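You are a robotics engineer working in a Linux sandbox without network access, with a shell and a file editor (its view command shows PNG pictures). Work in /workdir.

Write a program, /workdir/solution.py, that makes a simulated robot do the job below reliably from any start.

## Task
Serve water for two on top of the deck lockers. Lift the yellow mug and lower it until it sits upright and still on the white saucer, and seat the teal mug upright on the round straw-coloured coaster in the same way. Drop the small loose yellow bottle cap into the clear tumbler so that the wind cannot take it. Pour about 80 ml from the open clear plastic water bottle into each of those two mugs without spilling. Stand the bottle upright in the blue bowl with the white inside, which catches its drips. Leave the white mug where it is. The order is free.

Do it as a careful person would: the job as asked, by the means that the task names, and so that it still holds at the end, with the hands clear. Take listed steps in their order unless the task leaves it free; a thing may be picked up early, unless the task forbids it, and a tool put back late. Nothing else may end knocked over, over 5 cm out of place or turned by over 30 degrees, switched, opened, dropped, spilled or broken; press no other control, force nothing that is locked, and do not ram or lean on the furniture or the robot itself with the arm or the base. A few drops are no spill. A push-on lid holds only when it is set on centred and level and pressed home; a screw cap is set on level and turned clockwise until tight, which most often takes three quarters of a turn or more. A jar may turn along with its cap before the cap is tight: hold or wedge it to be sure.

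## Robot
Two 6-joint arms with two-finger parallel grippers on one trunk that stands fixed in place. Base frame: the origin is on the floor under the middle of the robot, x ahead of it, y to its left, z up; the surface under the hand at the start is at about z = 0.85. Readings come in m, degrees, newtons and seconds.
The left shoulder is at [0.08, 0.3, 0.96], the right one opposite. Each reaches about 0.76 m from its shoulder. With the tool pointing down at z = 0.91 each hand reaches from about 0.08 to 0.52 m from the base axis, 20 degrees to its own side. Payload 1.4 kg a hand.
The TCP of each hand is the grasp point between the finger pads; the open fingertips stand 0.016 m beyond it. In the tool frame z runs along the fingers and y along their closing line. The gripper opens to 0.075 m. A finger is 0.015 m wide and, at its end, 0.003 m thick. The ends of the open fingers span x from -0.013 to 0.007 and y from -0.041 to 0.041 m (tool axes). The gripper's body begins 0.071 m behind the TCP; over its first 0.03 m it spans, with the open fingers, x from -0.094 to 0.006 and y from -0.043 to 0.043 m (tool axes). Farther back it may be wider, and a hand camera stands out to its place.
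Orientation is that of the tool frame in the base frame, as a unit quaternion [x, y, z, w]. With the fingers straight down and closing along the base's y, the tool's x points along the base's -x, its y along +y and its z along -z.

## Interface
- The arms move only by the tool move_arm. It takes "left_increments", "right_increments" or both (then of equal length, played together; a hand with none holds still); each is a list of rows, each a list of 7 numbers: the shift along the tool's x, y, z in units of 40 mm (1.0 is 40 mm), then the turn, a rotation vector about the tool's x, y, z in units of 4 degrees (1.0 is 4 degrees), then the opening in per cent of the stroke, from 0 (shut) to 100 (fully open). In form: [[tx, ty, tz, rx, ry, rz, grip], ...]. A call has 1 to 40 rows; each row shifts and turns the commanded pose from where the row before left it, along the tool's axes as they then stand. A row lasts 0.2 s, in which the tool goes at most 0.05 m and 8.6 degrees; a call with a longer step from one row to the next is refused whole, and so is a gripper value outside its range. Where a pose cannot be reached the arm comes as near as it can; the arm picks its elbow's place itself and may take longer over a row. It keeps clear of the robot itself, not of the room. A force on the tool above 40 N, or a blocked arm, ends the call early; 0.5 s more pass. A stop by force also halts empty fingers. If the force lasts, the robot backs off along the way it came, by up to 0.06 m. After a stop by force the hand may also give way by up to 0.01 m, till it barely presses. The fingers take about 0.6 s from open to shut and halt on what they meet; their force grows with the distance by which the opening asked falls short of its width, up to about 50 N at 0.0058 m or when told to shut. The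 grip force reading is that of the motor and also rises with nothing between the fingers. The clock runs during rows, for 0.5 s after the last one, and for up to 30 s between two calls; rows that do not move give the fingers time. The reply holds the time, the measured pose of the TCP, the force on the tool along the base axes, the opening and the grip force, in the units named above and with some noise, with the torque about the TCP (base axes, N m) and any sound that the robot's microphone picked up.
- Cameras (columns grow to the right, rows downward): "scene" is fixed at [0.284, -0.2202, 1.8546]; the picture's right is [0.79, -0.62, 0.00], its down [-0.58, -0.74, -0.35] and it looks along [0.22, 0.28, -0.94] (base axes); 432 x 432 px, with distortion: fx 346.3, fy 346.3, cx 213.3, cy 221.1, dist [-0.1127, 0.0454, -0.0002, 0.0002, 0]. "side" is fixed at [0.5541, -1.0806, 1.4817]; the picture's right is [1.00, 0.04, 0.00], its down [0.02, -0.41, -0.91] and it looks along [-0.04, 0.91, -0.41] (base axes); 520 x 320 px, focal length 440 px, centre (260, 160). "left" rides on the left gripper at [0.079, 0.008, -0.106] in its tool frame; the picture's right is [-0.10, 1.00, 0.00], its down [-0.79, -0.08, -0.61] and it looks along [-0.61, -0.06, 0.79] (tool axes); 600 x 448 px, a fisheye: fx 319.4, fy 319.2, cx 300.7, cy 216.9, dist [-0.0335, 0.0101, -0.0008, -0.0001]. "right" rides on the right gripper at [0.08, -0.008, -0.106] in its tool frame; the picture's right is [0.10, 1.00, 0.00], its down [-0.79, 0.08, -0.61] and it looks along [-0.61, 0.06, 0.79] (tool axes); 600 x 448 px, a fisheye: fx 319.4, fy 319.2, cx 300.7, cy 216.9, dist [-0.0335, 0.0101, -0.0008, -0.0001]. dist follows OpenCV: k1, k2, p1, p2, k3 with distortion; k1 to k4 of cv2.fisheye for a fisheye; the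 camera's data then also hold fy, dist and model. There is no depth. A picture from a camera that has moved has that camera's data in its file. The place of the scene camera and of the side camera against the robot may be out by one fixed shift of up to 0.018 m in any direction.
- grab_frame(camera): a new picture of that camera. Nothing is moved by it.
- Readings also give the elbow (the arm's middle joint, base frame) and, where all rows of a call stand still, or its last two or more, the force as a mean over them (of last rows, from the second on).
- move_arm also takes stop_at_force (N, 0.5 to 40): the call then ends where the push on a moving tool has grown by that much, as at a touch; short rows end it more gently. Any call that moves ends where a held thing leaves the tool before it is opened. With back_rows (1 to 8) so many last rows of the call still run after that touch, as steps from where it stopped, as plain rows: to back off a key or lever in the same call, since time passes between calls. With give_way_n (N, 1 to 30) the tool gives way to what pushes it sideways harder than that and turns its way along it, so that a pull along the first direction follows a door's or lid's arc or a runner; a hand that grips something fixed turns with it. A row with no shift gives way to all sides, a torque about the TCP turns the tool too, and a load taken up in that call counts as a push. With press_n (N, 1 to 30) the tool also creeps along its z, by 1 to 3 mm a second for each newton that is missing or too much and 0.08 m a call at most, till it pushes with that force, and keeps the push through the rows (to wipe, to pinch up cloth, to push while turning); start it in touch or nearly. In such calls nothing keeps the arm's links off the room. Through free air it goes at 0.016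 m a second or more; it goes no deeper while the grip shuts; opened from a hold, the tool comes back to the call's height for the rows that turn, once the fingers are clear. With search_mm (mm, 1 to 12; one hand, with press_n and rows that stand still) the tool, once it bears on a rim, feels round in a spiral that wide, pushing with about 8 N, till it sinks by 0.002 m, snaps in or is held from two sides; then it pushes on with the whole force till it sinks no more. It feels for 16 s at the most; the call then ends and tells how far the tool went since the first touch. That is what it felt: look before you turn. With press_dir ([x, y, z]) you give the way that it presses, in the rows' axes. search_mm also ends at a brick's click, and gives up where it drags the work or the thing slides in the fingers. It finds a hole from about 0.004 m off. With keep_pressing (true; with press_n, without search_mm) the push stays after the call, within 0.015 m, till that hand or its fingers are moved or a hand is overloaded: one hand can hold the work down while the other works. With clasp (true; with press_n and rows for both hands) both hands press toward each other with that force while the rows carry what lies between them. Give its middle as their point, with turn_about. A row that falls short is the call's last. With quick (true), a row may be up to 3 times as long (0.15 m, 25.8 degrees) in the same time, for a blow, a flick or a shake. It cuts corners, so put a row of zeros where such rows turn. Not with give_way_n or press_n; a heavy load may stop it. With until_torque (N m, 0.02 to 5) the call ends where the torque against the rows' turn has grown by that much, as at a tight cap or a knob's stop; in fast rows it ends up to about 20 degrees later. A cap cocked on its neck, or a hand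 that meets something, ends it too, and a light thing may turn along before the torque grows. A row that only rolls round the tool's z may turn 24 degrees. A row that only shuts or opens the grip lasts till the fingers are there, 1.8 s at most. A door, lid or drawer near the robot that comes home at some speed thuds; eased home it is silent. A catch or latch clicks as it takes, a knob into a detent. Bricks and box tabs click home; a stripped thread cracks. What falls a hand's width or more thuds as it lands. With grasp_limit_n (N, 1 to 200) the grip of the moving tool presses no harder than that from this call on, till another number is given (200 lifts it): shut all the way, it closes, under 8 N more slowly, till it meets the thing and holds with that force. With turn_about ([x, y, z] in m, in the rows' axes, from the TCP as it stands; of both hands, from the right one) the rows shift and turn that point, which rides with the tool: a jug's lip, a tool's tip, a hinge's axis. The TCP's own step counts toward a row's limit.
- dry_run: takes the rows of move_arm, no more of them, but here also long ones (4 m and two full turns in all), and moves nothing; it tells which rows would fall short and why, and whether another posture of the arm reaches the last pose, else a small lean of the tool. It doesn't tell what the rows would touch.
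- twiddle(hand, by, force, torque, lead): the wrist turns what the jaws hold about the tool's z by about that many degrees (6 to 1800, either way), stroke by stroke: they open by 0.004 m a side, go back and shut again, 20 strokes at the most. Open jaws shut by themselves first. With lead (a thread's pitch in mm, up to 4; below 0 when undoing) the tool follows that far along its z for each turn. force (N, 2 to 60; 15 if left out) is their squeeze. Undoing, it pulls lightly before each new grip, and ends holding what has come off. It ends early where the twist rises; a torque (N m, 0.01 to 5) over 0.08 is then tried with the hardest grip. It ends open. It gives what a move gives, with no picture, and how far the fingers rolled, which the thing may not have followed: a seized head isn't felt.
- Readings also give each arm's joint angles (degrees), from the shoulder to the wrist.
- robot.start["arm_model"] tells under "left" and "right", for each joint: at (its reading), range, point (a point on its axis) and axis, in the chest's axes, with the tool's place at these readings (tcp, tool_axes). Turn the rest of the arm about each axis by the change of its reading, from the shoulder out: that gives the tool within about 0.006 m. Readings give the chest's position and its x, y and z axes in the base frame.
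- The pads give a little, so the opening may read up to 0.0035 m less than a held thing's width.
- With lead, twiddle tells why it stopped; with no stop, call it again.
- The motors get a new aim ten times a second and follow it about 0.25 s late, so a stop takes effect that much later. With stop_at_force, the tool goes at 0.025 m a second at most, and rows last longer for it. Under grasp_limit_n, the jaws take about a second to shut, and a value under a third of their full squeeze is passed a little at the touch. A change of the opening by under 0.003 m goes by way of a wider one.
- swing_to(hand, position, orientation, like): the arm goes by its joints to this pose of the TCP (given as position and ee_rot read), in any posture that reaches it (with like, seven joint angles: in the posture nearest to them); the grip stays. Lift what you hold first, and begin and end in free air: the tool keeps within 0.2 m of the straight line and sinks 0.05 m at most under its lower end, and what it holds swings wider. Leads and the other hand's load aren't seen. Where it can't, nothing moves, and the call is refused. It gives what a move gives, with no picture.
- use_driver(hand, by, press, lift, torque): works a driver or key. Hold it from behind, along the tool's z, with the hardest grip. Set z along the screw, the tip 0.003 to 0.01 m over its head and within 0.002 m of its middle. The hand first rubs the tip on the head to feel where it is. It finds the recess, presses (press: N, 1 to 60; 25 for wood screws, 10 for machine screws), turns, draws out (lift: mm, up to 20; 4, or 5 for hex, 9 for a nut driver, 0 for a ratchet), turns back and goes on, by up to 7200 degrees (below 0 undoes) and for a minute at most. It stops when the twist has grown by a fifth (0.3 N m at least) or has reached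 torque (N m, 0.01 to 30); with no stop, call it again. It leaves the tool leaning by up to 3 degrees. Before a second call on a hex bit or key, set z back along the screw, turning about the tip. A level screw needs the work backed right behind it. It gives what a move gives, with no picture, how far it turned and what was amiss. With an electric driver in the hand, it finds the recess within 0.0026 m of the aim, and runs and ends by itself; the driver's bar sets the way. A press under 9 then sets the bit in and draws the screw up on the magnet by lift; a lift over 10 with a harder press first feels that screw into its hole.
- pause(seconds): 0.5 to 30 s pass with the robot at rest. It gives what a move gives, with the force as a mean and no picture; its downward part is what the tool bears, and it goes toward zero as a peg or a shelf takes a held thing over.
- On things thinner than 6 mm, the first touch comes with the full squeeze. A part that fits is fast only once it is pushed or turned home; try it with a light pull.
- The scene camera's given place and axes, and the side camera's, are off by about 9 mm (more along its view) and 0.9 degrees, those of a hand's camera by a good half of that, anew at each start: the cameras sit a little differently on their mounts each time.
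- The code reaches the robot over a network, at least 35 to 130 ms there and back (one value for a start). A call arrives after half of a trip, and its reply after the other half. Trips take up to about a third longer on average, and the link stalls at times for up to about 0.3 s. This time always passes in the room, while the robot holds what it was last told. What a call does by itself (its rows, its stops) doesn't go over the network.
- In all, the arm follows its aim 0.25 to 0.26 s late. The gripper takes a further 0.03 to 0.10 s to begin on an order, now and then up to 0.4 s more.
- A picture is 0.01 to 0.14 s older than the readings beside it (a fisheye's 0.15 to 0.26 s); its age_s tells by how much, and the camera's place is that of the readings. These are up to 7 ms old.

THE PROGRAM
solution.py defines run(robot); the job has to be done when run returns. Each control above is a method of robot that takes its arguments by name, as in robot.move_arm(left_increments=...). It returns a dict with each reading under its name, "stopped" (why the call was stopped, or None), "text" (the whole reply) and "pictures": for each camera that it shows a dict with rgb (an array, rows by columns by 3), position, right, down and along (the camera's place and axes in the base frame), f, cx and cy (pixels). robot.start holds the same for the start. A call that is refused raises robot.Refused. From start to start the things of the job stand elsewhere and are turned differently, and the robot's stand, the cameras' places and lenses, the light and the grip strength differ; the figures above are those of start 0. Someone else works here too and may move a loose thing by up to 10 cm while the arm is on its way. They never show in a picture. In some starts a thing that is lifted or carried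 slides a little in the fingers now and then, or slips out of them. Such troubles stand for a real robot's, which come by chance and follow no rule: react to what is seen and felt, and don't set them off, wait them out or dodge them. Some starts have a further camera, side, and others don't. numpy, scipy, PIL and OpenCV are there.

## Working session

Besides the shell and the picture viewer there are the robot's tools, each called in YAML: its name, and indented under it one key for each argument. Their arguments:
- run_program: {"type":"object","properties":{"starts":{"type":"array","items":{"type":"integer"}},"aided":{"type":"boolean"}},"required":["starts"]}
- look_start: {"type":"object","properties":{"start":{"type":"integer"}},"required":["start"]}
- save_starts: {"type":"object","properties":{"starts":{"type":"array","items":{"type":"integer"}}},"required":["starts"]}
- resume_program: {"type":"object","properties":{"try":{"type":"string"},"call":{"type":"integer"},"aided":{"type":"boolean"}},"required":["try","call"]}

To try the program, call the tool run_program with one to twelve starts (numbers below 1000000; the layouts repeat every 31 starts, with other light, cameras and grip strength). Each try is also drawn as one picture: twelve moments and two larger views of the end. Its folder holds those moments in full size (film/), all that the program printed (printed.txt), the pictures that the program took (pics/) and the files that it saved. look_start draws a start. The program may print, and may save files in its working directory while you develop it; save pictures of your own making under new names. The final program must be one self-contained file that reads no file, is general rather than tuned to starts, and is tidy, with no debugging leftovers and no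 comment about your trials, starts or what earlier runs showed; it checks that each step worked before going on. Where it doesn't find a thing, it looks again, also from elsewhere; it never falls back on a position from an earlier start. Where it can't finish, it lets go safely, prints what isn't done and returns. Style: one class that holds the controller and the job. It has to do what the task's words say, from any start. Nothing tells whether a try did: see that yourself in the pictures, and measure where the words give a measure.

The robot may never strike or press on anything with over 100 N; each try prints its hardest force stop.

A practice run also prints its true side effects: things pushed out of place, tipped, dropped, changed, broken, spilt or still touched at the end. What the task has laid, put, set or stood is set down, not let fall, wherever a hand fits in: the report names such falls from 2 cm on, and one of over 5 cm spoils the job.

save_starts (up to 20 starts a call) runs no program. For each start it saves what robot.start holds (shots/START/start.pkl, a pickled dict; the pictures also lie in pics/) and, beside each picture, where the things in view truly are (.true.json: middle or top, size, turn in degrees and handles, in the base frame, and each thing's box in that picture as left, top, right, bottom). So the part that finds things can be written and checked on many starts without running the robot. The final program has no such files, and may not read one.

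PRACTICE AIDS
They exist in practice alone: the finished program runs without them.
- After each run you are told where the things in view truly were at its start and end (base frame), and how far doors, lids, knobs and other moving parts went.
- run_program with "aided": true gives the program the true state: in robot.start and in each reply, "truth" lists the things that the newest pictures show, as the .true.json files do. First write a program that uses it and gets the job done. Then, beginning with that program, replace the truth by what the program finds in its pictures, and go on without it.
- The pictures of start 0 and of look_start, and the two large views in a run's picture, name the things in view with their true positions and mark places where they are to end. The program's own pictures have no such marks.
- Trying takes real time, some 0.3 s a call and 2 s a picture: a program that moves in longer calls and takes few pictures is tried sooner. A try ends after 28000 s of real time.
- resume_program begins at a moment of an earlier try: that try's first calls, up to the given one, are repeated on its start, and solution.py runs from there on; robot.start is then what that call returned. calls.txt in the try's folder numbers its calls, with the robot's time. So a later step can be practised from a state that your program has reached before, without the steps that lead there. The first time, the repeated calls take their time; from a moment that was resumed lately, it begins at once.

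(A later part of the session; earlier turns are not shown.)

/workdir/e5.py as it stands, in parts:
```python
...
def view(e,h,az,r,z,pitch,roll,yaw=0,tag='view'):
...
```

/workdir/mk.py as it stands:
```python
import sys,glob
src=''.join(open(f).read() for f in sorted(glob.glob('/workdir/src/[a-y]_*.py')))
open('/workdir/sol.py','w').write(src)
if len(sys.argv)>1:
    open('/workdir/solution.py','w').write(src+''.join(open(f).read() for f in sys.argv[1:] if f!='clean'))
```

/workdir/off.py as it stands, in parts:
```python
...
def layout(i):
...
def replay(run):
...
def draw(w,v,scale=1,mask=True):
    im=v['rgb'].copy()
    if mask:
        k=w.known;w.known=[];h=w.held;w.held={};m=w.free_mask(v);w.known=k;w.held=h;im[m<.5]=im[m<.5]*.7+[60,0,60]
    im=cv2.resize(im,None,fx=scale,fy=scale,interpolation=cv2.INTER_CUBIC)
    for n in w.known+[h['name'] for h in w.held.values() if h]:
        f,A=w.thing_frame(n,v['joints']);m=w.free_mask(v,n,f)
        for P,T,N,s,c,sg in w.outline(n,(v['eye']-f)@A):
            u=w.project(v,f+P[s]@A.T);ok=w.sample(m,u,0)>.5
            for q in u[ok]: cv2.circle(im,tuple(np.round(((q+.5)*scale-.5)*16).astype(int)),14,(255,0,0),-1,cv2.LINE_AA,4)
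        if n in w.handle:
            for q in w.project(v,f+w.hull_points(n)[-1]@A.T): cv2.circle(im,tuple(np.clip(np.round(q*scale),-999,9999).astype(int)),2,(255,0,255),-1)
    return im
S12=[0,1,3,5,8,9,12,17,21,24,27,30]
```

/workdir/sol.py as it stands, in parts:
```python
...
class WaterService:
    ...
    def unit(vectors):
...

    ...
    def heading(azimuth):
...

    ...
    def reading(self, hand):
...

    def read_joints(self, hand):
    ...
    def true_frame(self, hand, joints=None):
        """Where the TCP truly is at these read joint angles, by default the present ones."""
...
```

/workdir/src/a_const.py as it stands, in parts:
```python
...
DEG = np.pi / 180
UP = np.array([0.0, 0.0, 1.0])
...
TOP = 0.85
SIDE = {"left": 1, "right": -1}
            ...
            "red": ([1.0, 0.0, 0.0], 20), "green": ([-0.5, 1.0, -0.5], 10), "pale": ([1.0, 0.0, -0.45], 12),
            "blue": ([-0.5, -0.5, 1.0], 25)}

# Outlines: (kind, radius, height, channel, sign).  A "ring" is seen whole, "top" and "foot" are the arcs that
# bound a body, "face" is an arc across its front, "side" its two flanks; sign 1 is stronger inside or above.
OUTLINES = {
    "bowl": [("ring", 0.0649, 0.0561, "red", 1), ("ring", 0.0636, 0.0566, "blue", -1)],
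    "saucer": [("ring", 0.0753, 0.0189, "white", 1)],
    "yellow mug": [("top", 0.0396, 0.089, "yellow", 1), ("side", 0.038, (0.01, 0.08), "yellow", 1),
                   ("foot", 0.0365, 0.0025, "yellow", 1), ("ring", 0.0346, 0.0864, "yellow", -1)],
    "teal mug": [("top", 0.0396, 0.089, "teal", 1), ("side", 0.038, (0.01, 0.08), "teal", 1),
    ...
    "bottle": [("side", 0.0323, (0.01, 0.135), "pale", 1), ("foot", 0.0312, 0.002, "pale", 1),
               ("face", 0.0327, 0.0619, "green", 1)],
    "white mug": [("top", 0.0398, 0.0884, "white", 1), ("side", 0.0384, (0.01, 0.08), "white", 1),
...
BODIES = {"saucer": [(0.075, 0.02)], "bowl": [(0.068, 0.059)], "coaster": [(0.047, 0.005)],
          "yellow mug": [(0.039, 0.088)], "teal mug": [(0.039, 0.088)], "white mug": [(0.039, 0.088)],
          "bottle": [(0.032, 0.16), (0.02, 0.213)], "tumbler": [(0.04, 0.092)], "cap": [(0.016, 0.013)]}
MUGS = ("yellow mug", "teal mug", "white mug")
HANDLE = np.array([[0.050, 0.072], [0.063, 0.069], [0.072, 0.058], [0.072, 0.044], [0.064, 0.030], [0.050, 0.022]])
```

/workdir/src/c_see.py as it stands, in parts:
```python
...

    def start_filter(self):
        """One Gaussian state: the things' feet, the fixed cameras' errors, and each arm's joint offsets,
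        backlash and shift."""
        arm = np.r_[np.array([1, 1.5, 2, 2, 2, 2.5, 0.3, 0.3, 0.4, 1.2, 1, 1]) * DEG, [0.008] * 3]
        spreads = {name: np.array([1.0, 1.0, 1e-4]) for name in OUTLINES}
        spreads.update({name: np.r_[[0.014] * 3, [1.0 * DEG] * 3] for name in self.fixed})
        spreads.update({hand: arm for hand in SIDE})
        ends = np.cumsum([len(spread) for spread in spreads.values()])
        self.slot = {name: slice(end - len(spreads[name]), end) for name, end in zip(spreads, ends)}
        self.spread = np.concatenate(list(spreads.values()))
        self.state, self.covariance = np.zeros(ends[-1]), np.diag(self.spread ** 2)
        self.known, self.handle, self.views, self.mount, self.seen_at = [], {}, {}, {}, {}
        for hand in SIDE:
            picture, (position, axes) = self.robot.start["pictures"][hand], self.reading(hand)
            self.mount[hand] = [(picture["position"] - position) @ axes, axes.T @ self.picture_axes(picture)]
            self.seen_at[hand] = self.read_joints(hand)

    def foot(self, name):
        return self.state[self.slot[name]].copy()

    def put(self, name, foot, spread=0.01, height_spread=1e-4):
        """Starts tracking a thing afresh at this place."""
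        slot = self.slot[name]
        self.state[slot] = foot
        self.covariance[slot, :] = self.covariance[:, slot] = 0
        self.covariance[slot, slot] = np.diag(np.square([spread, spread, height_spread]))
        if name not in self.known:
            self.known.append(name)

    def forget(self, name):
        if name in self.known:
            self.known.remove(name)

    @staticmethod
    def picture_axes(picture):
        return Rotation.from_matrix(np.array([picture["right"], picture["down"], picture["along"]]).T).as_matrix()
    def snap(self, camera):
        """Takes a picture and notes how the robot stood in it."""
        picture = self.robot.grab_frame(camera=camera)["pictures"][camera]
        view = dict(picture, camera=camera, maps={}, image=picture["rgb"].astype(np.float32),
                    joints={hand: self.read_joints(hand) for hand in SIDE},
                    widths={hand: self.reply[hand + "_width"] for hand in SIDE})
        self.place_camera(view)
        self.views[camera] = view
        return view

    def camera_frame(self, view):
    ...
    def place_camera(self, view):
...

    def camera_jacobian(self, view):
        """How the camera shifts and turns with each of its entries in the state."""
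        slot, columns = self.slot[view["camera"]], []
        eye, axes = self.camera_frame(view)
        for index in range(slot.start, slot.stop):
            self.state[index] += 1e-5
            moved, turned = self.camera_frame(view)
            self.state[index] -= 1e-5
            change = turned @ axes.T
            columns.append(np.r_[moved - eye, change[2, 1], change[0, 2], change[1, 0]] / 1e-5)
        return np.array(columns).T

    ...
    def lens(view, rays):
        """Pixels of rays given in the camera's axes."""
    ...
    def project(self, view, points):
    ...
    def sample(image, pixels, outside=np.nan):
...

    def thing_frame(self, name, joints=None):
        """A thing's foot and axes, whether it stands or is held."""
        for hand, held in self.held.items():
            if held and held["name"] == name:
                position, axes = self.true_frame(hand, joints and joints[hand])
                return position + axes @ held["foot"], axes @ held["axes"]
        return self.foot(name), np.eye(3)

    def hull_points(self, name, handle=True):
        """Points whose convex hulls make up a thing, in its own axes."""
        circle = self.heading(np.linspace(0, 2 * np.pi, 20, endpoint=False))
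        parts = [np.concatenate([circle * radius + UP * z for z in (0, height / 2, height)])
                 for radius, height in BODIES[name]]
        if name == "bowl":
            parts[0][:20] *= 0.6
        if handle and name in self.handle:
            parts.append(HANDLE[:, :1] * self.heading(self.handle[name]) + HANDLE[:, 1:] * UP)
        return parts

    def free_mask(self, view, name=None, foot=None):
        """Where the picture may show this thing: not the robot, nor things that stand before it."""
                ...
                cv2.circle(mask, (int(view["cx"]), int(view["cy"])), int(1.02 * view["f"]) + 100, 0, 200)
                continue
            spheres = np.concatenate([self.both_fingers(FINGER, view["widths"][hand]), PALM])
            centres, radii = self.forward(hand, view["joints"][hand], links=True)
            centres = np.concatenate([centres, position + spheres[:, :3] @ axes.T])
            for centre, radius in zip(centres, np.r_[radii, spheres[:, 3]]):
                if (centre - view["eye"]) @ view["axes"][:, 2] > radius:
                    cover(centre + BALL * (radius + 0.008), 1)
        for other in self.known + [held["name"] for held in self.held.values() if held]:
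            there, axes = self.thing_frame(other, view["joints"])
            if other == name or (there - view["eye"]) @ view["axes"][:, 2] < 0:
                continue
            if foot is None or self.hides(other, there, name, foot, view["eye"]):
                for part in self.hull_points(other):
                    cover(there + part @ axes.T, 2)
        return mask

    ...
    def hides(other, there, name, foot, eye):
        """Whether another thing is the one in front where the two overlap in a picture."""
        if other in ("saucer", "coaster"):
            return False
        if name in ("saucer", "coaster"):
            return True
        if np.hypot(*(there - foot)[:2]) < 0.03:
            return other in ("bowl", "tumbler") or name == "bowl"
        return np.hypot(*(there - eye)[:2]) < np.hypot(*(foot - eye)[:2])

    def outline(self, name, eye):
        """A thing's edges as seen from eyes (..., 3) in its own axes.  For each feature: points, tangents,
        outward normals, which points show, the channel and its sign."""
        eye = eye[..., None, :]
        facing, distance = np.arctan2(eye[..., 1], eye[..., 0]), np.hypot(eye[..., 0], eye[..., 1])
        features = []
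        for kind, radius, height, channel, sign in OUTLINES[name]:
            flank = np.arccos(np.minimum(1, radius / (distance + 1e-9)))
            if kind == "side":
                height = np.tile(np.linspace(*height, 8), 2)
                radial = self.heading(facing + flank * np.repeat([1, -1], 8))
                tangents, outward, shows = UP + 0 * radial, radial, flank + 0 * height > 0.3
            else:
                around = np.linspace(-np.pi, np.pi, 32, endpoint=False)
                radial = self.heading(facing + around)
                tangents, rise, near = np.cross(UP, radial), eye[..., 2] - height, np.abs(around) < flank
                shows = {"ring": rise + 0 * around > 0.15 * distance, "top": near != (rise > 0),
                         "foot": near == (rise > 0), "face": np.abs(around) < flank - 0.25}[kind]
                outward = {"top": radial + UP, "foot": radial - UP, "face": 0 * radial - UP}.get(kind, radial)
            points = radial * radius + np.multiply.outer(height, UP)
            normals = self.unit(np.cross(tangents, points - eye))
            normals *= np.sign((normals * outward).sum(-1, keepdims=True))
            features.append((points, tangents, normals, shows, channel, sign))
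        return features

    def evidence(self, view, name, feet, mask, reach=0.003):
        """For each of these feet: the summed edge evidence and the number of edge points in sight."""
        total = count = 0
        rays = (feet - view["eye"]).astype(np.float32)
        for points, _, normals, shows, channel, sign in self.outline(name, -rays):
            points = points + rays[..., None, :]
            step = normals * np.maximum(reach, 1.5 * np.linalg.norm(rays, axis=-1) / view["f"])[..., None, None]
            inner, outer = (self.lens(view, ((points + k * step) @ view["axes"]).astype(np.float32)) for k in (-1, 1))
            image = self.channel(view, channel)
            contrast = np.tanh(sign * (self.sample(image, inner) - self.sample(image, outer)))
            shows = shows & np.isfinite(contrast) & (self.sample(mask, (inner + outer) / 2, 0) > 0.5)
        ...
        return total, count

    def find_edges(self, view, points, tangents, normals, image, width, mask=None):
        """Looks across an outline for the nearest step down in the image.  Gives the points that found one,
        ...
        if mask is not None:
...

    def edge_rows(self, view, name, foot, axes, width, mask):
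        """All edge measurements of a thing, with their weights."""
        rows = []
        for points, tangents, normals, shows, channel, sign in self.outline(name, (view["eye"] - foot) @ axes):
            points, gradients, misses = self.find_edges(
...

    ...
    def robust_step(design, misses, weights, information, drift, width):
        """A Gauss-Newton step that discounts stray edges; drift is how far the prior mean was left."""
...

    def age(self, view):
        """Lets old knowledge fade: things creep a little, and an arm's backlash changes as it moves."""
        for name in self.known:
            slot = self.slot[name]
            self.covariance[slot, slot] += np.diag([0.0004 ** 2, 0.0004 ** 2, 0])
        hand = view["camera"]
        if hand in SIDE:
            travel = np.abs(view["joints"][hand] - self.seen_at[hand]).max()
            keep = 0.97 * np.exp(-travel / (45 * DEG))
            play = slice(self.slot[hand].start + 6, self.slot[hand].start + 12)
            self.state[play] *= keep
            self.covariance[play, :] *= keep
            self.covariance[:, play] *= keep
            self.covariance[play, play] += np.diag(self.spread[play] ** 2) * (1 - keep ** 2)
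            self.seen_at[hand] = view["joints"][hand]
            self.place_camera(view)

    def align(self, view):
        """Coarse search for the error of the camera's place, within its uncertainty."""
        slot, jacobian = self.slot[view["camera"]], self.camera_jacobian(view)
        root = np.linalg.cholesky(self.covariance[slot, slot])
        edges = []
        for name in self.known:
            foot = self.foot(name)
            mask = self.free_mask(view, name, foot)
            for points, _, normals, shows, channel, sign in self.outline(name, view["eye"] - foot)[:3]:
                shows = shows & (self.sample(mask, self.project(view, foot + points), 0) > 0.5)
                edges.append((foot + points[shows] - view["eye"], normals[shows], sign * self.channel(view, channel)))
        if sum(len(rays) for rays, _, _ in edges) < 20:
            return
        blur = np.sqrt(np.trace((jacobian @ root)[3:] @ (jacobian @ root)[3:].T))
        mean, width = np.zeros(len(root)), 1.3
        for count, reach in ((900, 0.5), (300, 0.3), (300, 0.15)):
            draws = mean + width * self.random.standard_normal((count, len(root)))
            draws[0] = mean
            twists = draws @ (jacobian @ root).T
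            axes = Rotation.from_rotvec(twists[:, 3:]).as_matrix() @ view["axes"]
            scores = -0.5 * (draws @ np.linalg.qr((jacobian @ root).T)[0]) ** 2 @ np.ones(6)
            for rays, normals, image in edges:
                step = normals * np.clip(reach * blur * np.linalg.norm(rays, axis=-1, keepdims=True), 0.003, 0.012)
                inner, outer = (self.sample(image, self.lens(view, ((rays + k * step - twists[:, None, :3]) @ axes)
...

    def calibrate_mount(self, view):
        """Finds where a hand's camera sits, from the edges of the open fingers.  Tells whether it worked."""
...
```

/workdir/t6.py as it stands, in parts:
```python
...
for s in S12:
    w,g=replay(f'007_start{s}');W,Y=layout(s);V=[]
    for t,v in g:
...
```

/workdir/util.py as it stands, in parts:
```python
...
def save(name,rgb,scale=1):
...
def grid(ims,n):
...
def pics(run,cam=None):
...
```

```bash
cd /workdir; python - <<'E'
s=open('src/c_see.py').read()
def rep(a,b,new):
    global s
    i=s.index(a);j=s.index(b,i) if b else len(s)
    s=s[:i]+new+s[j:]
rep('    def start_filter','    def foot','''    def start_filter(self):
        """One Gaussian state: the things' feet, the fixed cameras' errors, each arm's joint offsets, backlash
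        and shift, and how each hand's load lies in it."""
        arm = np.r_[np.array([1, 1.5, 2, 2, 2, 2.5, 0.3, 0.3, 0.4, 1.2, 1, 1]) * DEG, [0.008] * 3]
        spreads = {name: np.array([1.0, 1.0, 1e-4]) for name in OUTLINES}
        spreads.update({name: np.r_[[0.014] * 3, [1.0 * DEG] * 3] for name in self.fixed})
        spreads.update({hand: arm for hand in SIDE})
        spreads.update({(hand, "load"): np.ones(6) for hand in SIDE})
        ends = np.cumsum([len(spread) for spread in spreads.values()])
        self.slot = {name: slice(end - len(spreads[name]), end) for name, end in zip(spreads, ends)}
        self.spread = np.concatenate(list(spreads.values()))
        self.state, self.covariance = np.zeros(ends[-1]), np.diag(self.spread ** 2)
        self.known, self.handle, self.votes, self.mount, self.seen_at = [], {}, {}, {}, {}
        for hand in SIDE:
            picture, (position, axes) = self.robot.start["pictures"][hand], self.reading(hand)
            self.mount[hand] = [(picture["position"] - position) @ axes, axes.T @ self.picture_axes(picture)]
            self.seen_at[hand] = self.read_joints(hand)

    def restart(self, key, values, spreads):
        slot = self.slot[key]
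        self.state[slot] = values
        self.covariance[slot, :] = self.covariance[:, slot] = 0
        self.covariance[slot, slot] = np.diag(np.square(spreads))

''')
rep('    def put(','    def forget','''    def put(self, name, foot, spread=0.01):
        """Starts tracking a standing thing afresh at this place."""
        self.restart(name, foot, [spread, spread, 0.001 if foot[2] > TOP + 0.001 else 1e-4])
        self.votes.pop(name, None)
        if name not in self.known:
            self.known.append(name)

''')
s=s.replace('''        self.views[camera] = view
''','')
rep('    def camera_jacobian','    @staticmethod\n    def lens','''    def twist(self, frame, keys, pivot):
        """How a frame shifts and turns about a pivot with these parts of the state: 6 by the state's size."""
        origin, axes = frame()
        jacobian = np.zeros((6, len(self.state)))
        for index in np.r_[tuple(self.slot[key] for key in keys)]:
            self.state[index] += 1e-5
            moved, turned = frame()
            self.state[index] -= 1e-5
            change = turned @ axes.T
            jacobian[:, index] = np.r_[moved + change @ (pivot - origin) - pivot, change[[2, 0, 1], [1, 2, 0]]] / 1e-5
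        return jacobian

    def twists(self, view, names):
        """For each thing, how it moves against the camera with the state."""
        camera = self.twist(lambda: self.camera_frame(view), [view["camera"]], view["eye"])
        return {name: self.twist(lambda: self.thing_frame(name, view["joints"]),
                                 [hand, (hand, "load")] if hand else [name], view["eye"]) - camera
                for name, hand in zip(names, map(self.holder, names))}

''')
rep('    def thing_frame','    def hull_points','''    def holder(self, name):
        return next((hand for hand in SIDE if self.held[hand] == name), None)

    def loads(self):
        return [name for name in self.held.values() if name]

    def load_frame(self, hand):
        """The foot and axes of a hand's load, in the tool's axes."""
        values = self.state[self.slot[hand, "load"]]
        return values[:3].copy(), Rotation.from_rotvec(values[3:]).as_matrix()

    def thing_frame(self, name, joints=None):
        """A thing's foot and axes, whether it stands or is held."""
        hand = self.holder(name)
        if not hand:
            return self.foot(name), np.eye(3)
        (position, axes), (foot, lie) = self.true_frame(hand, joints and joints[hand]), self.load_frame(hand)
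        return position + axes @ foot, axes @ lie

''')
s=s.replace('def hull_points(self, name, handle=True):','def hull_points(self, name):').replace('if handle and name in self.handle:','if name in self.handle:')
s=s.replace('for other in self.known + [held["name"] for held in self.held.values() if held]:','for other in self.known + self.loads():')
rep('    @staticmethod\n    def hides','        if other in ("saucer"','''    def hides(self, other, there, name, foot, eye):
        """Whether another thing is the one in front where the two overlap in a picture."""
        if self.holder(other) or self.holder(name):
            return bool(self.holder(other))
''')
s=s.replace('return other in ("bowl", "tumbler") or name == "bowl"','return other == "bowl" or name == "bowl"')
s=s.replace('''        if other in ("saucer", "coaster"):
            return False''','''        if other in ("saucer", "coaster", "cap"):
            return False''')
rep('    def evidence','    def find_edges','''    def evidence(self, view, name, feet, mask, reach=0.003, axes=np.eye(3)):
        """For each of these feet: the summed edge evidence and the number of edge points in sight."""
        total = count = 0
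        rays, turned = ((feet - view["eye"]) @ axes).astype(np.float32), axes.T @ view["axes"]
        for points, _, normals, shows, channel, sign in self.outline(name, -rays):
            points = points + rays[..., None, :]
            step = normals * np.maximum(reach, 1.5 * np.linalg.norm(rays, axis=-1) / view["f"])[..., None, None]
            inner, outer = (self.lens(view, ((points + k * step) @ turned).astype(np.float32)) for k in (-1, 1))
            image = self.channel(view, channel)
            contrast = np.tanh(sign * (self.sample(image, inner) - self.sample(image, outer)))
            shows = shows & np.isfinite(contrast) & (self.sample(mask, (inner + outer) / 2, 0) > 0.5)
            total, count = total + np.where(shows, contrast, 0).sum(-1), count + shows.sum(-1)
        return total, count

    def support(self, view, name, mask=None, reach=0.003):
        """The edge evidence for a thing being where it is believed to be, and its points in sight."""
        foot, axes = self.thing_frame(name, view["joints"])
        return self.evidence(view, name, foot, self.free_mask(view, name, foot) if mask is None else mask, reach, axes)

''')
rep('    def edge_rows','        for points, tangents, normals, shows, channel, sign in self.outline(name, (view','''    def edge_rows(self, view, name, width, mask):
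        """All edge measurements of a thing, with their weights."""
        (foot, axes), rows = self.thing_frame(name, view["joints"]), []
''')
rep('    def age(','    def calibrate_mount','''    def age(self, view):
        """Lets old knowledge fade: things creep a little, and an arm's backlash changes as it moves."""
        for name in self.known:
            slot = self.slot[name]
            self.covariance[slot, slot] += np.diag([0.0004 ** 2, 0.0004 ** 2, 0])
        for hand in SIDE:
            travel = np.abs(view["joints"][hand] - self.seen_at[hand]).max()
            keep = 0.97 * np.exp(-travel / (45 * DEG))
            play, load = slice(self.slot[hand].start + 6, self.slot[hand].start + 12), self.slot[hand, "load"]
            self.state[play] *= keep
            self.covariance[play, :] *= keep
            self.covariance[:, play] *= keep
            self.covariance[play, play] += np.diag(self.spread[play] ** 2) * (1 - keep ** 2)
            if self.held[hand]:
                self.covariance[load, load] += self.slide(hand, 0.001, 0.7 * DEG)
            self.seen_at[hand] = view["joints"][hand]
        self.place_camera(view)

    def slide(self, hand, shift, turn):
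        """The covariance of a load's sliding between the pads, and of its turning about the TCP."""
        jacobian = self.twist(lambda: self.load_frame(hand), [(hand, "load")], np.zeros(3))
        back = np.linalg.inv(jacobian[:, self.slot[hand, "load"]])
        return back @ np.diag(np.square([shift, shift / 3, shift, turn / 2, turn, turn / 2])) @ back.T

    def align(self, view, masks):
        """Coarse search for how these things lie against the camera as a whole, within the uncertainty."""
        edges, seen = [], []
        for name, mask in masks.items():
            foot, axes = self.thing_frame(name, view["joints"])
            for points, _, normals, shows, channel, sign in self.outline(name, (view["eye"] - foot) @ axes):
                points = foot + points @ axes.T
                shows = shows & (self.sample(mask, self.project(view, points), 0) > 0.5)
                if shows.any():
                    edges.append((points[shows] - view["eye"], normals[shows] @ axes.T,
                                  sign * self.channel(view, channel)))
                    seen.append(name)
        if sum(len(rays) for rays, _, _ in edges) < 12:
            return
        jacobian = np.mean(list(self.twists(view, sorted(set(seen))).values()), axis=0)
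        spread = jacobian @ self.covariance @ jacobian.T + np.eye(6) * 1e-10
        root, mean, width = np.linalg.cholesky(spread), np.zeros(6), 1.3
        for count in (900, 300, 300, 200):
            draws = mean + width * self.random.standard_normal((count, 6))
            draws[0] = mean
            moves, scores = draws @ root.T, -0.5 * (draws ** 2).sum(-1)
            turns = Rotation.from_rotvec(moves[:, 3:]).as_matrix().transpose(0, 2, 1)
            for rays, normals, image in edges:
                moved = rays @ turns + moves[:, None, :3]
                step = normals * np.clip(0.7 * moved[:, 0].std(0).max(), 0.002, 0.012)
                inner, outer = (self.sample(image, self.lens(view, np.float32((moved + k * step) @ view["axes"])))
                                for k in (-1, 1))
                scores += np.nan_to_num(np.tanh(inner - outer)).sum(-1)
            mean, width = draws[scores.argmax()], width * 0.45
        self.state += self.covariance @ jacobian.T @ np.linalg.solve(spread, root @ mean)
        self.place_camera(view)

    def absorb(self, view, names=None):
        """Updates the filter with the edges in one picture, of all things or just of the named ones."""
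        def free(group):
            return {name: self.free_mask(view, name, self.thing_frame(name, view["joints"])[0]) for name in group}

        if names is None:
            self.age(view)
        prior, information = self.state.copy(), np.linalg.inv(self.covariance)
        groups = [names] if names else [[name] for name in self.loads()] + [self.known]
        masks = {}
        for group in groups if view["camera"] in SIDE or names else groups[-1:]:
            self.align(view, free(group))
            for name, mask in free(group).items():
                total, count = self.support(view, name, mask, 0.004)
                if count >= 8 and total > 0.3 * count:
                    masks[name] = mask
        if not masks:
            self.state = prior
            return self.place_camera(view)
        twists = self.twists(view, list(masks))
        for width in (7, 4, 3, 2, 2) if view["camera"] in SIDE else (3, 2, 2):
            blocks = []
            for name, mask in masks.items():
                points, gradients, misses, weights = self.edge_rows(view, name, width, mask)
                design = np.c_[gradients, np.cross(points - view["eye"], gradients)] @ twists[name]
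                blocks.append((design, misses, weights))
            step, normal = self.robust_step(*map(np.concatenate, zip(*blocks)), information, self.state - prior, width)
            self.state += step
            self.place_camera(view)
        self.covariance = np.linalg.inv(normal)
        self.covariance = (self.covariance + self.covariance.T) / 2

''')
open('src/c_see.py','w').write(s)
s=open('src/a_const.py').read()
s=s.replace('''               ("face", 0.0327, 0.0619, "green", 1)],''','''               ("face", 0.0327, 0.0619, "green", 1), ("top", 0.015, 0.2, "yellow", 1),
               ("foot", 0.015, 0.195, "yellow", 1)],''')
open('src/a_const.py','w').write(s)
s=open('off.py').read()
s=s.replace("h=w.held;w.held={};","h=w.held;w.held={'left':None,'right':None};").replace("[h['name'] for h in w.held.values() if h]","w.loads()")
open('off.py','w').write(s)
E
python mk.py; sed -i 's/^save(.a.png.*$//' t6.py; time python t6.py
cat > t8.py <<'E'
from off import *
from util import *
P=pics('006_start0','right')
save('b.png',grid([(255*(p['rgb']/255)**.7).astype(np.uint8) for p in P[:4]],2))
E
python t8.py
```

```text
teal mug ['top', 0.0396, 0.0887, 'teal', 1] 957 [0. 0.] 0.52
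teal mug ['side', 0.0382, (0.01, 0.08), 'teal', 1] 762 [0. 0.] 1.08
teal mug ['foot', 0.0363, 0.0028, 'teal', 1] 619 [-0.1 -0.1] 0.90
teal mug ['ring', 0.0353, 0.0866, 'teal', -1] 1728 [ 0.  -0.1] 0.61
coaster ['ring', 0.0475, 0.0026, 'yellow', 1] 1751 [-0.  0.] 0.57
cap ['top', 0.0152, 0.0111, 'yellow', 1] 830 [ 0.  -0.1] 0.26
cap ['foot', 0.015, -0.0008, 'yellow', 1] 683 [ 0. -0.] 0.41
tumbler ['top', 0.0378, 0.0898, 'pale', 1] 924 [ 0.  -0.1] 0.91
tumbler ['side', 0.0394, (0.06, 0.088), 'pale', 1] 812 [0. 0.] 1.24
tumbler ['foot', 0.0384, 0.0511, 'pale', 1] 667 [-0.  -0.1] 0.69
yellow mug ['top', 0.0395, 0.0896, 'yellow', 1] 801 [0. 0.] 0.65
yellow mug ['side', 0.038, (0.01, 0.08), 'yellow', 1] 853 [0. 0.] 1.04
yellow mug ['foot', 0.0366, 0.002, 'yellow', 1] 775 [0. 0.] 0.40
yellow mug ['ring', 0.0346, 0.0865, 'yellow', -1] 1625 [0. 0.] 0.88
saucer ['ring', 0.0753, 0.0191, 'white', 1] 1853 [0. 0.] 0.49
bottle ['side', 0.0323, (0.01, 0.135), 'pale', 1] 861 [-0. -0.] 0.73
bottle ['foot', 0.0312, 0.0019, 'pale', 1] 730 [0. 0.] 0.40
bottle ['face', 0.0328, 0.0617, 'green', 1] 657 [-0.  0.] 0.98
bottle ['top', 0.0164, 0.1988, 'yellow', 1] 641 [-0.1 -0.1] 0.95
bottle ['foot', 0.0154, 0.1964, 'yellow', 1] 744 [ 0. -0.] 0.41
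bowl ['ring', 0.0649, 0.0559, 'red', 1] 1742 [-0.1  0. ] 0.98
bowl ['ring', 0.0636, 0.0564, 'blue', -1] 1661 [ 0. -0.] 0.57
white mug ['top', 0.0398, 0.0885, 'white', 1] 494 [0. 0.] 0.61
white mug ['side', 0.0384, (0.01, 0.08), 'white', 1] 555 [0. 0.] 1.01
white mug ['foot', 0.0371, 0.0024, 'white', 1] 545 [-0.  0.] 0.31
real	3m8.729s
user	4m6.024s
sys	0m3.654s
```

View /workdir/v/b.png

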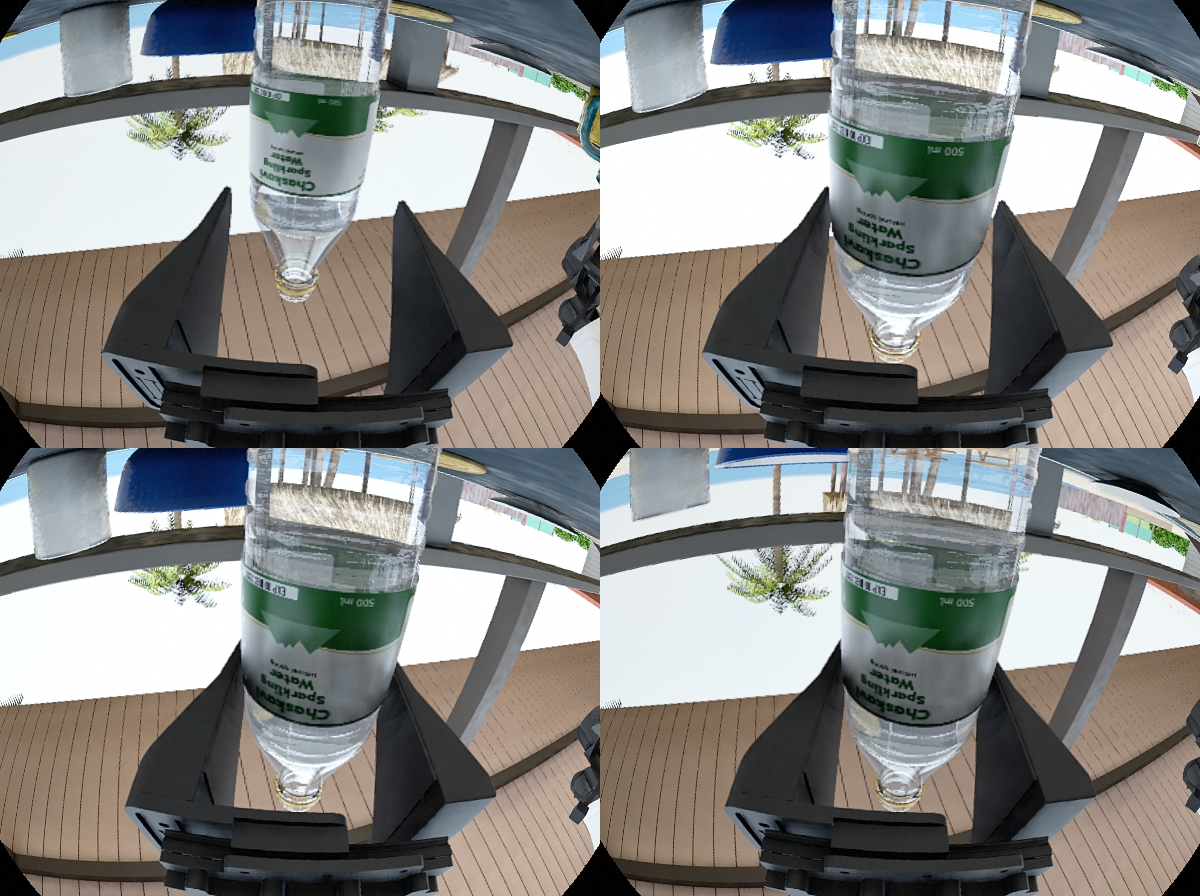

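```bash
cd /workdir; python - <<'E'
s=open('src/c_see.py').read()
s=s.replace('''    def outline(self, name, eye):
        """A thing's edges as seen from eyes (..., 3) in its own axes.  For each feature: points, tangents,
        outward normals, which points show, the channel and its sign."""
        eye = eye[..., None, :]
''','''    def outline(self, name, eye, axes):
        """A thing's edges as seen from eyes (..., 3), all relative to its foot.  For each feature: points,
        tangents, outward normals, which points show, the channel and its sign."""
        eye = (eye @ axes)[..., None, :]
''')
s=s.replace('''            features.append((points, tangents, normals, shows, channel, sign))
''','''            if channel in AGAINST_DARK:
                shows = shows & (self.unit(eye - points) @ axes[2] > 0.2)
            features.append((points @ axes.T, tangents @ axes.T, normals @ axes.T, shows, channel, sign))
''')
s=s.replace('''        rays, turned = ((feet - view["eye"]) @ axes).astype(np.float32), axes.T @ view["axes"]
        for points, _, normals, shows, channel, sign in self.outline(name, -rays):''','''        rays = (feet - view["eye"]).astype(np.float32)
        for points, _, normals, shows, channel, sign in self.outline(name, -rays, axes):''')
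s=s.replace('((points + k * step) @ turned).astype(np.float32))','np.float32((points + k * step) @ view["axes"]))')
s=s.replace('''self.outline(name, (view["eye"] - foot) @ axes):
            points, gradients, misses = self.find_edges(
                view, foot + points[shows] @ axes.T, tangents[shows] @ axes.T, normals[shows] @ axes.T,
                sign * self.channel(view, channel), width, mask)''','''self.outline(name, view["eye"] - foot, axes):
            points, gradients, misses = self.find_edges(view, foot + points[shows], tangents[shows], normals[shows],
                                                        sign * self.channel(view, channel), width, mask)''')
s=s.replace('''self.outline(name, (view["eye"] - foot) @ axes):
                points = foot + points @ axes.T
''','''self.outline(name, view["eye"] - foot, axes):
                points = foot + points
''')
s=s.replace('''                    edges.append((points[shows] - view["eye"], normals[shows] @ axes.T,
                                  sign * self.channel(view, channel)))''','''                    edges.append((points[shows] - view["eye"], normals[shows], sign * self.channel(view, channel)))''')
s=s.replace('''        groups = [names] if names else [[name] for name in self.loads()] + [self.known]
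        masks = {}
        for group in groups if view["camera"] in SIDE or names else groups[-1:]:
''','''        masks = {}
        for group in [names] if names else [self.known] + [[name] for name in self.loads()]:
''')
open('src/c_see.py','w').write(s)
s=open('src/a_const.py').read()
s=s.replace('''("face", 0.0327, 0.0619, "green", 1), ("top", 0.015, 0.2, "yellow", 1),
               ("foot", 0.015, 0.195, "yellow", 1)],''','''("face", 0.0328, 0.0617, "green", 1), ("side", 0.0328, (0.064, 0.078), "green", 1),
               ("top", 0.0164, 0.1988, "yellow", 1), ("foot", 0.0154, 0.1964, "yellow", 1)],''')
s=s.replace('''"blue": ([-0.5, -0.5, 1.0], 25)}
''','''"blue": ([-0.5, -0.5, 1.0], 25)}
AGAINST_DARK = ("white", "red", "pale")
''')
open('src/a_const.py','w').write(s)
s=open('off.py').read()
s=s.replace("w.outline(n,(v['eye']-f)@A)","w.outline(n,v['eye']-f,A)").replace("f+P[s]@A.T","f+P[s]")
open('off.py','w').write(s)
E
cat > src/d_find.py <<'E'
    # ------------------------------------------------------------------ finding things

    @staticmethod
    def lattice(centre, half, step):
        x, y = np.meshgrid(*(np.arange(-int(size / step), int(size / step) + 1) * step for size in half))
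        return centre + np.stack([x.ravel(), y.ravel(), 0 * x.ravel()], -1)

    def resting(self, name, feet):
        """These places at the height at which the thing would rest there, on the lockers or on its seat."""
        feet = np.array(feet)
        feet[..., 2] = TOP
        if name in SEATS and SEATS[name][0] in self.known:
            seat, height = SEATS[name]
            feet[..., 2] += height * (np.linalg.norm((feet - self.foot(seat))[..., :2], axis=-1) < BODIES[seat][0][0])
        return feet

    @staticmethod
    def paired(name, other):
        return any({thing, seat} == {name, other} for thing, (seat, _) in SEATS.items())

    def match(self, views, name, feet, masks, reach):
        """How well a thing would fit the pictures at each of these feet: up to 1, and 0 where it is unseen."""
        total, count = np.sum([self.evidence(view, name, feet, mask, reach) for view, mask in zip(views, masks)], 0)
        return total / (count + 4 * len(OUTLINES[name]) + 6)

    def search(self, name, views, centre, half):
        """The best vacant place for a thing within a rectangle, and its match."""
        masks = [self.free_mask(view, name) for view in views]
        feet = self.lattice(centre, half, 0.008)
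        for other in self.known:
            if other != name and not self.paired(name, other):
                least = min(BODIES[name][0][0], 0.065) + min(BODIES[other][0][0], 0.065) - 0.02
                feet = feet[np.hypot(*(feet - self.foot(other))[:, :2].T) > least]
        feet = self.resting(name, feet)
        best = feet[np.argsort(-self.match(views, name, feet, masks, 0.006))[:12]]
        feet = np.concatenate([self.lattice(foot, (0.006, 0.006), 0.002) for foot in best])
        scores = self.match(views, name, feet, masks, 0.003)
        return feet[scores.argmax()], scores.max()

    def locate(self, name, views, centre=AREA[0], half=AREA[1], least=0.33):
        """Searches for a thing and tracks it from where it is found.  Tells whether it was."""
        foot, score = self.search(name, views, centre, half)
        if score > least:
            self.put(name, foot, 0.02)
            for view in views:
                self.absorb(view, [name])
        return score > least

    def agreement(self, views, name):
        """The mean edge evidence for a thing being where it is believed to be, or None if too little shows."""
        total, count = np.sum([self.support(view, name) for view in views], 0)
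        return total / count if count >= 12 else None

    def doubted(self, views, name):
        agreement = self.agreement(views, name)
        return agreement is not None and agreement < 0.45

    def look(self, *cameras):
        """Takes pictures, updates the filter, and tracks down whatever has been moved or has slid."""
        views = [self.snap(camera) for camera in cameras]
        for view in views:
            self.absorb(view)
        doubted = [name for name in self.known if self.doubted(views, name)]
        if doubted:
            for camera in self.fixed:
                if camera not in cameras:
                    views.append(self.snap(camera))
                    self.absorb(views[-1])
        for name in doubted:
            if self.doubted(views, name) or self.doubted(views[:1], name):
                self.locate(name, views, self.foot(name), (0.13, 0.13), max(0.33, self.agreement(views, name) + 0.05))
        for view in views:
            name = self.held.get(view["camera"])
            if name and self.doubted([view], name):
                self.refit_load(view)
            for name in MUGS:
                if name in self.known and view["camera"] in SIDE:
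                    self.vote_handle(view, name)
        return views

    def refit_load(self, view):
        """Fits a hand's load anew, allowing for a long slide, and keeps the result if it fits better."""
        hand = view["camera"]
        name, slot = self.held[hand], self.slot[hand, "load"]
        before = self.state.copy(), self.covariance.copy(), self.agreement([view], name)
        self.covariance[slot, slot] += self.slide(hand, 0.008, 8 * DEG)
        self.absorb(view, [name])
        if (self.agreement([view], name) or 0) < before[2] + 0.15:
            self.state, self.covariance = before[:2]
            self.place_camera(view)

    def vote_handle(self, view, name):
        """Gathers evidence for the side on which a mug has its handle, from the colour beside its body."""
        foot, yaws = self.foot(name), np.arange(72) * 5 * DEG
        mask = self.free_mask(view, name, foot)
        image = self.channel(view, OUTLINES[name][0][3])
        body = self.project(view, foot + self.hull_points(name)[0] * [1.08, 1.08, 1.03])
        facing = self.unit((view["eye"] - foot) * [1, 1, 0])
        front = self.project(view, foot + 0.038 * facing + np.outer(np.linspace(0.03, 0.085, 9), UP))
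        if self.sample(mask, front, 0).min() < 0.5 or self.doubted([view], name):
            return
        cv2.fillConvexPoly(mask, cv2.convexHull(body.astype(np.int32)), 0)
        pixels = self.project(view, foot + HANDLE[:, :1] * self.heading(yaws)[:, None] + HANDLE[:, 1:] * UP)
        colour = self.sample(image, pixels, 0) / max(np.median(self.sample(image, front)), 0.3)
        votes = np.clip(3 * (colour - 0.55), -1, 1) * (self.sample(mask, pixels, 0) > 0.5)
        self.votes[name] = 0.8 * self.votes.get(name, 0) + votes.sum(-1)
        smooth = sum(np.roll(self.votes[name], k) for k in range(-2, 3))
        self.handle[name] = yaws[smooth.argmax()]

E
python - <<'E'
s=open('/workdir/src/a_const.py').read()
s=s.replace('MUGS = (','''# Where each thing is to end, and how high above the lockers it rests there.
SEATS = {"cap": ("tumbler", 0.008), "teal mug": ("coaster", 0.005), "yellow mug": ("saucer", 0.009),
         "bottle": ("bowl", 0.01)}
AREA = (np.array([0.61, -0.02, TOP]), (0.25, 0.57))
MUGS = (''')
open('/workdir/src/a_const.py','w').write(s)
E
python mk.py; cat > t9.py <<'E'
from off import *
import sys
for s in S12:
    w,g=replay(f'007_start{s}');W,Y=layout(s);V=[];seen=set();t0=time.time()
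    for t,v in g:
        c=v['camera']
        if t=='sky': w.calibrate_mount(v)
        if t=='park' and c=='scene':
            for n in ('bowl','saucer','yellow mug','teal mug','coaster','cap'): w.locate(n,[v])
            w.absorb(v);V=[v]
        elif t=='park' and c=='side' and s%2: w.absorb(v);V.append(v)
        elif t=='view' and c not in seen:
            seen.add(c);w.absorb(v);V.append(v)
            if len(seen)==2:
                o=[]
                for u in V: w.place_camera(u)
                for n in OUTLINES:
                    if n not in w.known: w.locate(n,V)
                for n in OUTLINES:
                    if n not in w.known: o.append(n+' --');continue
                    e=np.linalg.norm((w.foot(n)-W.get(n,w.foot(n)))[:2])*1000
                    o.append(f'{n[:3]} {e:3.0f} '+'/'.join('%2d'%(100*a) if (a:=w.agreement([u],n)) is not None else '--' for u in V))
                print(s,' '.join(o),'%.1f'%(time.time()-t0))
                for n in MUGS:
                    if n in w.known:
                        for u in V[-2:]: w.vote_handle(u,n)
                print('     ',[(n[:3],round(np.degrees((w.handle[n]-Y[n]+np.pi)%(2*np.pi)-np.pi)),round(w.votes[n].max(),1)) for n in w.handle if n in Y])
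                break
E
python t9.py
```

```text
0 bow  10 90/77/91 sau   8 99/94/97 yel   9 59/76/53 tea  10 64/75/76 coa  10 89/81/90 bot  10 55/67/67 whi  12 97/78/81 cap   9 98/98/-- tum   9 99/94/63 11.3
      [('yel', -1, np.float32(6.0)), ('tea', 2, np.float32(4.1))]
1 bow   9 93/89/83/98 sau  12 99/99/95/98 yel  13 78/82/78/55 tea  12 62/57/63/63 coa  11 92/91/81/83 bot  10 55/57/69/65 whi   0 92/50/73/58 cap  12 99/99/97/94 tum  12 99/97/71/46 18.6
      [('yel', 16, np.float32(0.0)), ('tea', 2, np.float32(5.4))]
3 bow  12 93/96/12/94 sau  14 99/99/99/99 yel  14 70/65/80/50 tea  13 59/57/74/68 coa  14 93/94/87/88 bot  12 28/51/68/76 whi  12 96/85/73/-- cap  14 99/96/98/93 tum  14 99/55/79/61 25.5
      [('yel', 8, np.float32(0.8)), ('tea', 2, np.float32(3.6))]
5 bow   2 97/87/56/99 sau   3 99/99/99/99 yel   3 69/78/68/64 tea   2 70/76/79/83 coa   3 93/92/88/94 bot   2 54/64/45/77 whi   3 96/75/73/81 cap   2 98/99/99/98 tum   3 99/83/94/83 19.7
      [('yel', 2, np.float32(2.0)), ('tea', -10, np.float32(1.1)), ('whi', 10, np.float32(3.8))]
8 bow  14 86/37/96 sau  19 99/99/99 yel  21 53/68/55 tea  14 61/73/59 coa  19 89/81/-- bot  16 69/74/80 whi  16 91/74/92 cap  18 99/98/-- tum  17 87/74/32 12.9
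      [('yel', -1, np.float32(2.5)), ('tea', 1, np.float32(3.0)), ('whi', -150, np.float32(3.3))]
9 bow  12 92/96/73/95 sau   7 99/99/99/99 yel   6 72/68/72/49 tea  10 68/59/73/54 coa  10 90/91/--/82 bot  10 53/58/73/67 whi  14 95/--/--/88 cap   5 99/97/98/93 tum   7 99/64/95/63 22.7
      [('yel', 42, np.float32(0.8)), ('tea', 6, np.float32(1.0))]
12 bow   2 92/48/96 sau   4 99/98/-- yel   4 58/62/52 tea   2 46/76/63 coa   3 93/86/86 bot   2 36/61/70 whi   3 98/88/77 cap   3 99/98/-- tum   4 99/96/66 18.5
      [('yel', -1, np.float32(5.5)), ('tea', -10, np.float32(0.9)), ('whi', 0, np.float32(0.0))]
17 bow   1 95/85/17/97 sau   3 99/91/22/99 yel   2 67/69/ 3/45 tea   3 60/69/ 6/58 coa   2 87/90/--/-- bot  24 23/11/71/ 0 whi   2 95/57/ 0/89 cap   2 98/94/50/91 tum   3 83/69/-3/60 26.4
      [('tea', 6, np.float32(2.9))]
21 bow  15 91/63/46/93 sau  15 99/99/99/99 yel  15 62/74/--/62 tea  15 48/68/54/33 coa  14 88/95/--/79 bot  15 36/53/63/64 whi  14 96/59/--/-- cap  15 98/99/97/93 tum  14 98/99/88/86 32.4
      [('yel', 8, np.float32(0.0)), ('tea', -179, np.float32(0.0))]
24 bow   5 93/87/97 sau  11 99/92/-- yel  12 65/79/46 tea   6 63/78/58 coa   9 92/84/86 bot   5 71/52/74 whi   9 91/80/87 cap  11 99/97/92 tum 126 58/38/-13 13.9
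      [('yel', 0, np.float32(1.6)), ('tea', 0, np.float32(4.0)), ('whi', 5, np.float32(1.3))]
27 bow   8 95/89/-4/96 sau   7 99/99/ 8/99 yel   7 72/80/ 1/52 tea   7 60/59/17/70 coa   7 95/93/11/86 bot  20 25/ 2/83/-8 whi   8 84/41/13/86 cap   7 99/99/-1/94 tum   6 82/97/61/41 22.3
      [('yel', -5, np.float32(0.0)), ('tea', -7, np.float32(0.6))]
30 bow   5 94/25/96 sau   8 99/41/99 yel   9 71/15/53 tea   5 65/18/61 coa   8 93/37/81 bot  23 27/75/ 5 whi   8 79/25/75 cap   8 99/85/-- tum   9 99/84/46 20.3
      [('yel', 148, np.float32(0.0)), ('tea', -6, np.float32(4.0)), ('whi', -70, np.float32(2.8))]
```

```bash
cd /workdir; python - <<'E'
s=open('src/c_see.py').read()
i=s.index('        root, mean, width = np.linalg.cholesky(spread)');j=s.index('    def absorb')
s=s[:i]+'''        root, elite = np.linalg.cholesky(spread), np.zeros((1, 6))
        blur = np.std(self.random.standard_normal((99, 6)) @ root.T @ np.r_[np.eye(3), np.cross(np.eye(3), edges[0][0][0])])
        for count, width, keep in ((1500, 1.4, 25), (600, 0.6, 15), (400, 0.35, 8), (300, 0.18, 4), (200, 0.08, 1)):
            draws = elite[np.arange(count) % len(elite)] + width * self.random.standard_normal((count, 6))
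            draws[:len(elite)] = elite
            moves, scores = draws @ root.T, -0.5 * (draws ** 2).sum(-1)
            turns = Rotation.from_rotvec(moves[:, 3:]).as_matrix().transpose(0, 2, 1) @ view["axes"]
            turns, shifts = np.float32(turns), np.float32(moves[:, None, :3] @ view["axes"])
            for rays, normals, image in edges:
                step = normals * np.clip(0.6 * width * blur, 0.0025, 0.018)
                inner, outer = (self.sample(image, self.lens(view, np.float32(rays + k * step) @ turns + shifts))
                                for k in (-1, 1))
                scores += np.nan_to_num(np.tanh(inner - outer)).sum(-1)
            elite = draws[np.argsort(-scores)[:keep]]
        self.state += self.covariance @ jacobian.T @ np.linalg.solve(spread, root @ elite[0])
        self.place_camera(view)

'''+s[j:]
s=s.replace('''        blur = np.std(self.random.standard_normal((99, 6)) @ root.T @ np.r_[np.eye(3), np.cross(np.eye(3), edges[0][0][0])])
''','''        blur = np.linalg.norm(root.T @ np.r_[np.eye(3), np.cross(np.eye(3), edges[0][0][0])]) / np.sqrt(3)
''')
open('src/c_see.py','w').write(s)
E
python mk.py; cat > t10.py <<'E'
from off import *
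import sys
ims=[]
for s in (17,27,30):
    w,g=replay(f'007_start{s}');W,Y=layout(s)
    for t,v in g:
        c=v['camera']
        if t=='sky': w.calibrate_mount(v)
        if t=='park' and c=='scene':
            for n in ('bowl','saucer','yellow mug','teal mug','coaster','cap'): w.locate(n,[v])
            w.absorb(v)
        elif t=='view':
            x,P=w.state.copy(),w.covariance.copy();w.place_camera(v);ims.append(draw(w,v))
            for k in range(5):
                w.state,w.covariance=x.copy(),P.copy();t0=time.time();w.absorb(v);print(s,[round(w.agreement([v],n) or -1,2) for n in w.known],np.degrees(w.state[w.slot['left']][:12]),'%.1f'%(time.time()-t0))
            break
save('a.png',grid(ims,3))
E
python t10.py
```

```text
17 [np.float64(0.87), np.float64(0.97), np.float64(0.84), np.float64(0.61), -1, np.float64(0.99)] [ 0.1 -0.   0.4 -0.1  1.1 -0.9  0.  -0.   0.  -0.   0.3 -0.1] 1.0
17 [np.float64(0.87), np.float64(0.97), np.float64(0.84), np.float64(0.61), -1, np.float64(0.99)] [ 0.1 -0.   0.4 -0.1  1.1 -0.9  0.  -0.   0.  -0.1  0.3 -0.1] 0.9
17 [np.float64(0.87), np.float64(0.97), np.float64(0.84), np.float64(0.61), -1, np.float64(0.99)] [ 0.1 -0.   0.4 -0.1  1.1 -0.9  0.  -0.   0.  -0.   0.3 -0.1] 1.4
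17 [np.float64(0.87), np.float64(0.97), np.float64(0.84), np.float64(0.61), -1, np.float64(0.99)] [ 0.1 -0.   0.4 -0.1  1.1 -0.9  0.  -0.   0.  -0.   0.3 -0.1] 1.1
17 [np.float64(0.87), np.float64(0.97), np.float64(0.84), np.float64(0.61), -1, np.float64(0.99)] [ 0.1 -0.   0.4 -0.1  1.1 -0.9  0.  -0.   0.  -0.   0.3 -0.1] 0.8
27 [np.float64(0.59), np.float64(0.88), np.float64(0.9), np.float64(0.55), np.float64(0.79), np.float64(0.99)] [ 0.4 -0.   0.4  0.2  0.4  1.3  0.  -0.   0.   0.1  0.1  0.2] 0.6
27 [np.float64(0.59), np.float64(0.88), np.float64(0.9), np.float64(0.54), np.float64(0.79), np.float64(0.99)] [ 0.4 -0.   0.4  0.2  0.4  1.3  0.  -0.   0.   0.1  0.1  0.2] 0.8
27 [np.float64(0.59), np.float64(0.88), np.float64(0.9), np.float64(0.55), np.float64(0.79), np.float64(0.99)] [ 0.4 -0.   0.4  0.2  0.4  1.3  0.  -0.   0.   0.1  0.1  0.2] 1.1
27 [np.float64(0.59), np.float64(0.88), np.float64(0.9), np.float64(0.55), np.float64(0.79), np.float64(0.99)] [ 0.4 -0.   0.4  0.2  0.4  1.3  0.  -0.   0.   0.1  0.1  0.2] 1.2
27 [np.float64(0.59), np.float64(0.88), np.float64(0.9), np.float64(0.54), np.float64(0.79), np.float64(0.99)] [ 0.4 -0.   0.4  0.1  0.4  1.3  0.  -0.   0.   0.1  0.1  0.2] 1.3
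30 [np.float64(0.61), np.float64(1.0), np.float64(0.65), np.float64(0.7), np.float64(0.82), np.float64(0.99)] [-0.1  0.3  0.1 -0.6  0.4 -1.6 -0.   0.   0.  -0.2  0.1 -0.3] 0.5
30 [np.float64(0.61), np.float64(1.0), np.float64(0.65), np.float64(0.7), np.float64(0.82), np.float64(0.99)] [-0.1  0.3  0.1 -0.6  0.4 -1.6 -0.   0.   0.  -0.2  0.1 -0.3] 0.5
30 [np.float64(0.62), np.float64(1.0), np.float64(0.65), np.float64(0.7), np.float64(0.82), np.float64(0.99)] [-0.1  0.3  0.1 -0.6  0.4 -1.6 -0.   0.   0.  -0.2  0.1 -0.3] 0.5
30 [np.float64(0.62), np.float64(1.0), np.float64(0.65), np.float64(0.7), np.float64(0.82), np.float64(0.99)] [-0.1  0.3  0.1 -0.6  0.4 -1.6 -0.   0.   0.  -0.2  0.1 -0.3] 0.5
30 [np.float64(0.61), np.float64(1.0), np.float64(0.65), np.float64(0.7), np.float64(0.82), np.float64(0.99)] [-0.1  0.3  0.1 -0.6  0.4 -1.6 -0.   0.   0.  -0.2  0.1 -0.3] 0.5
```

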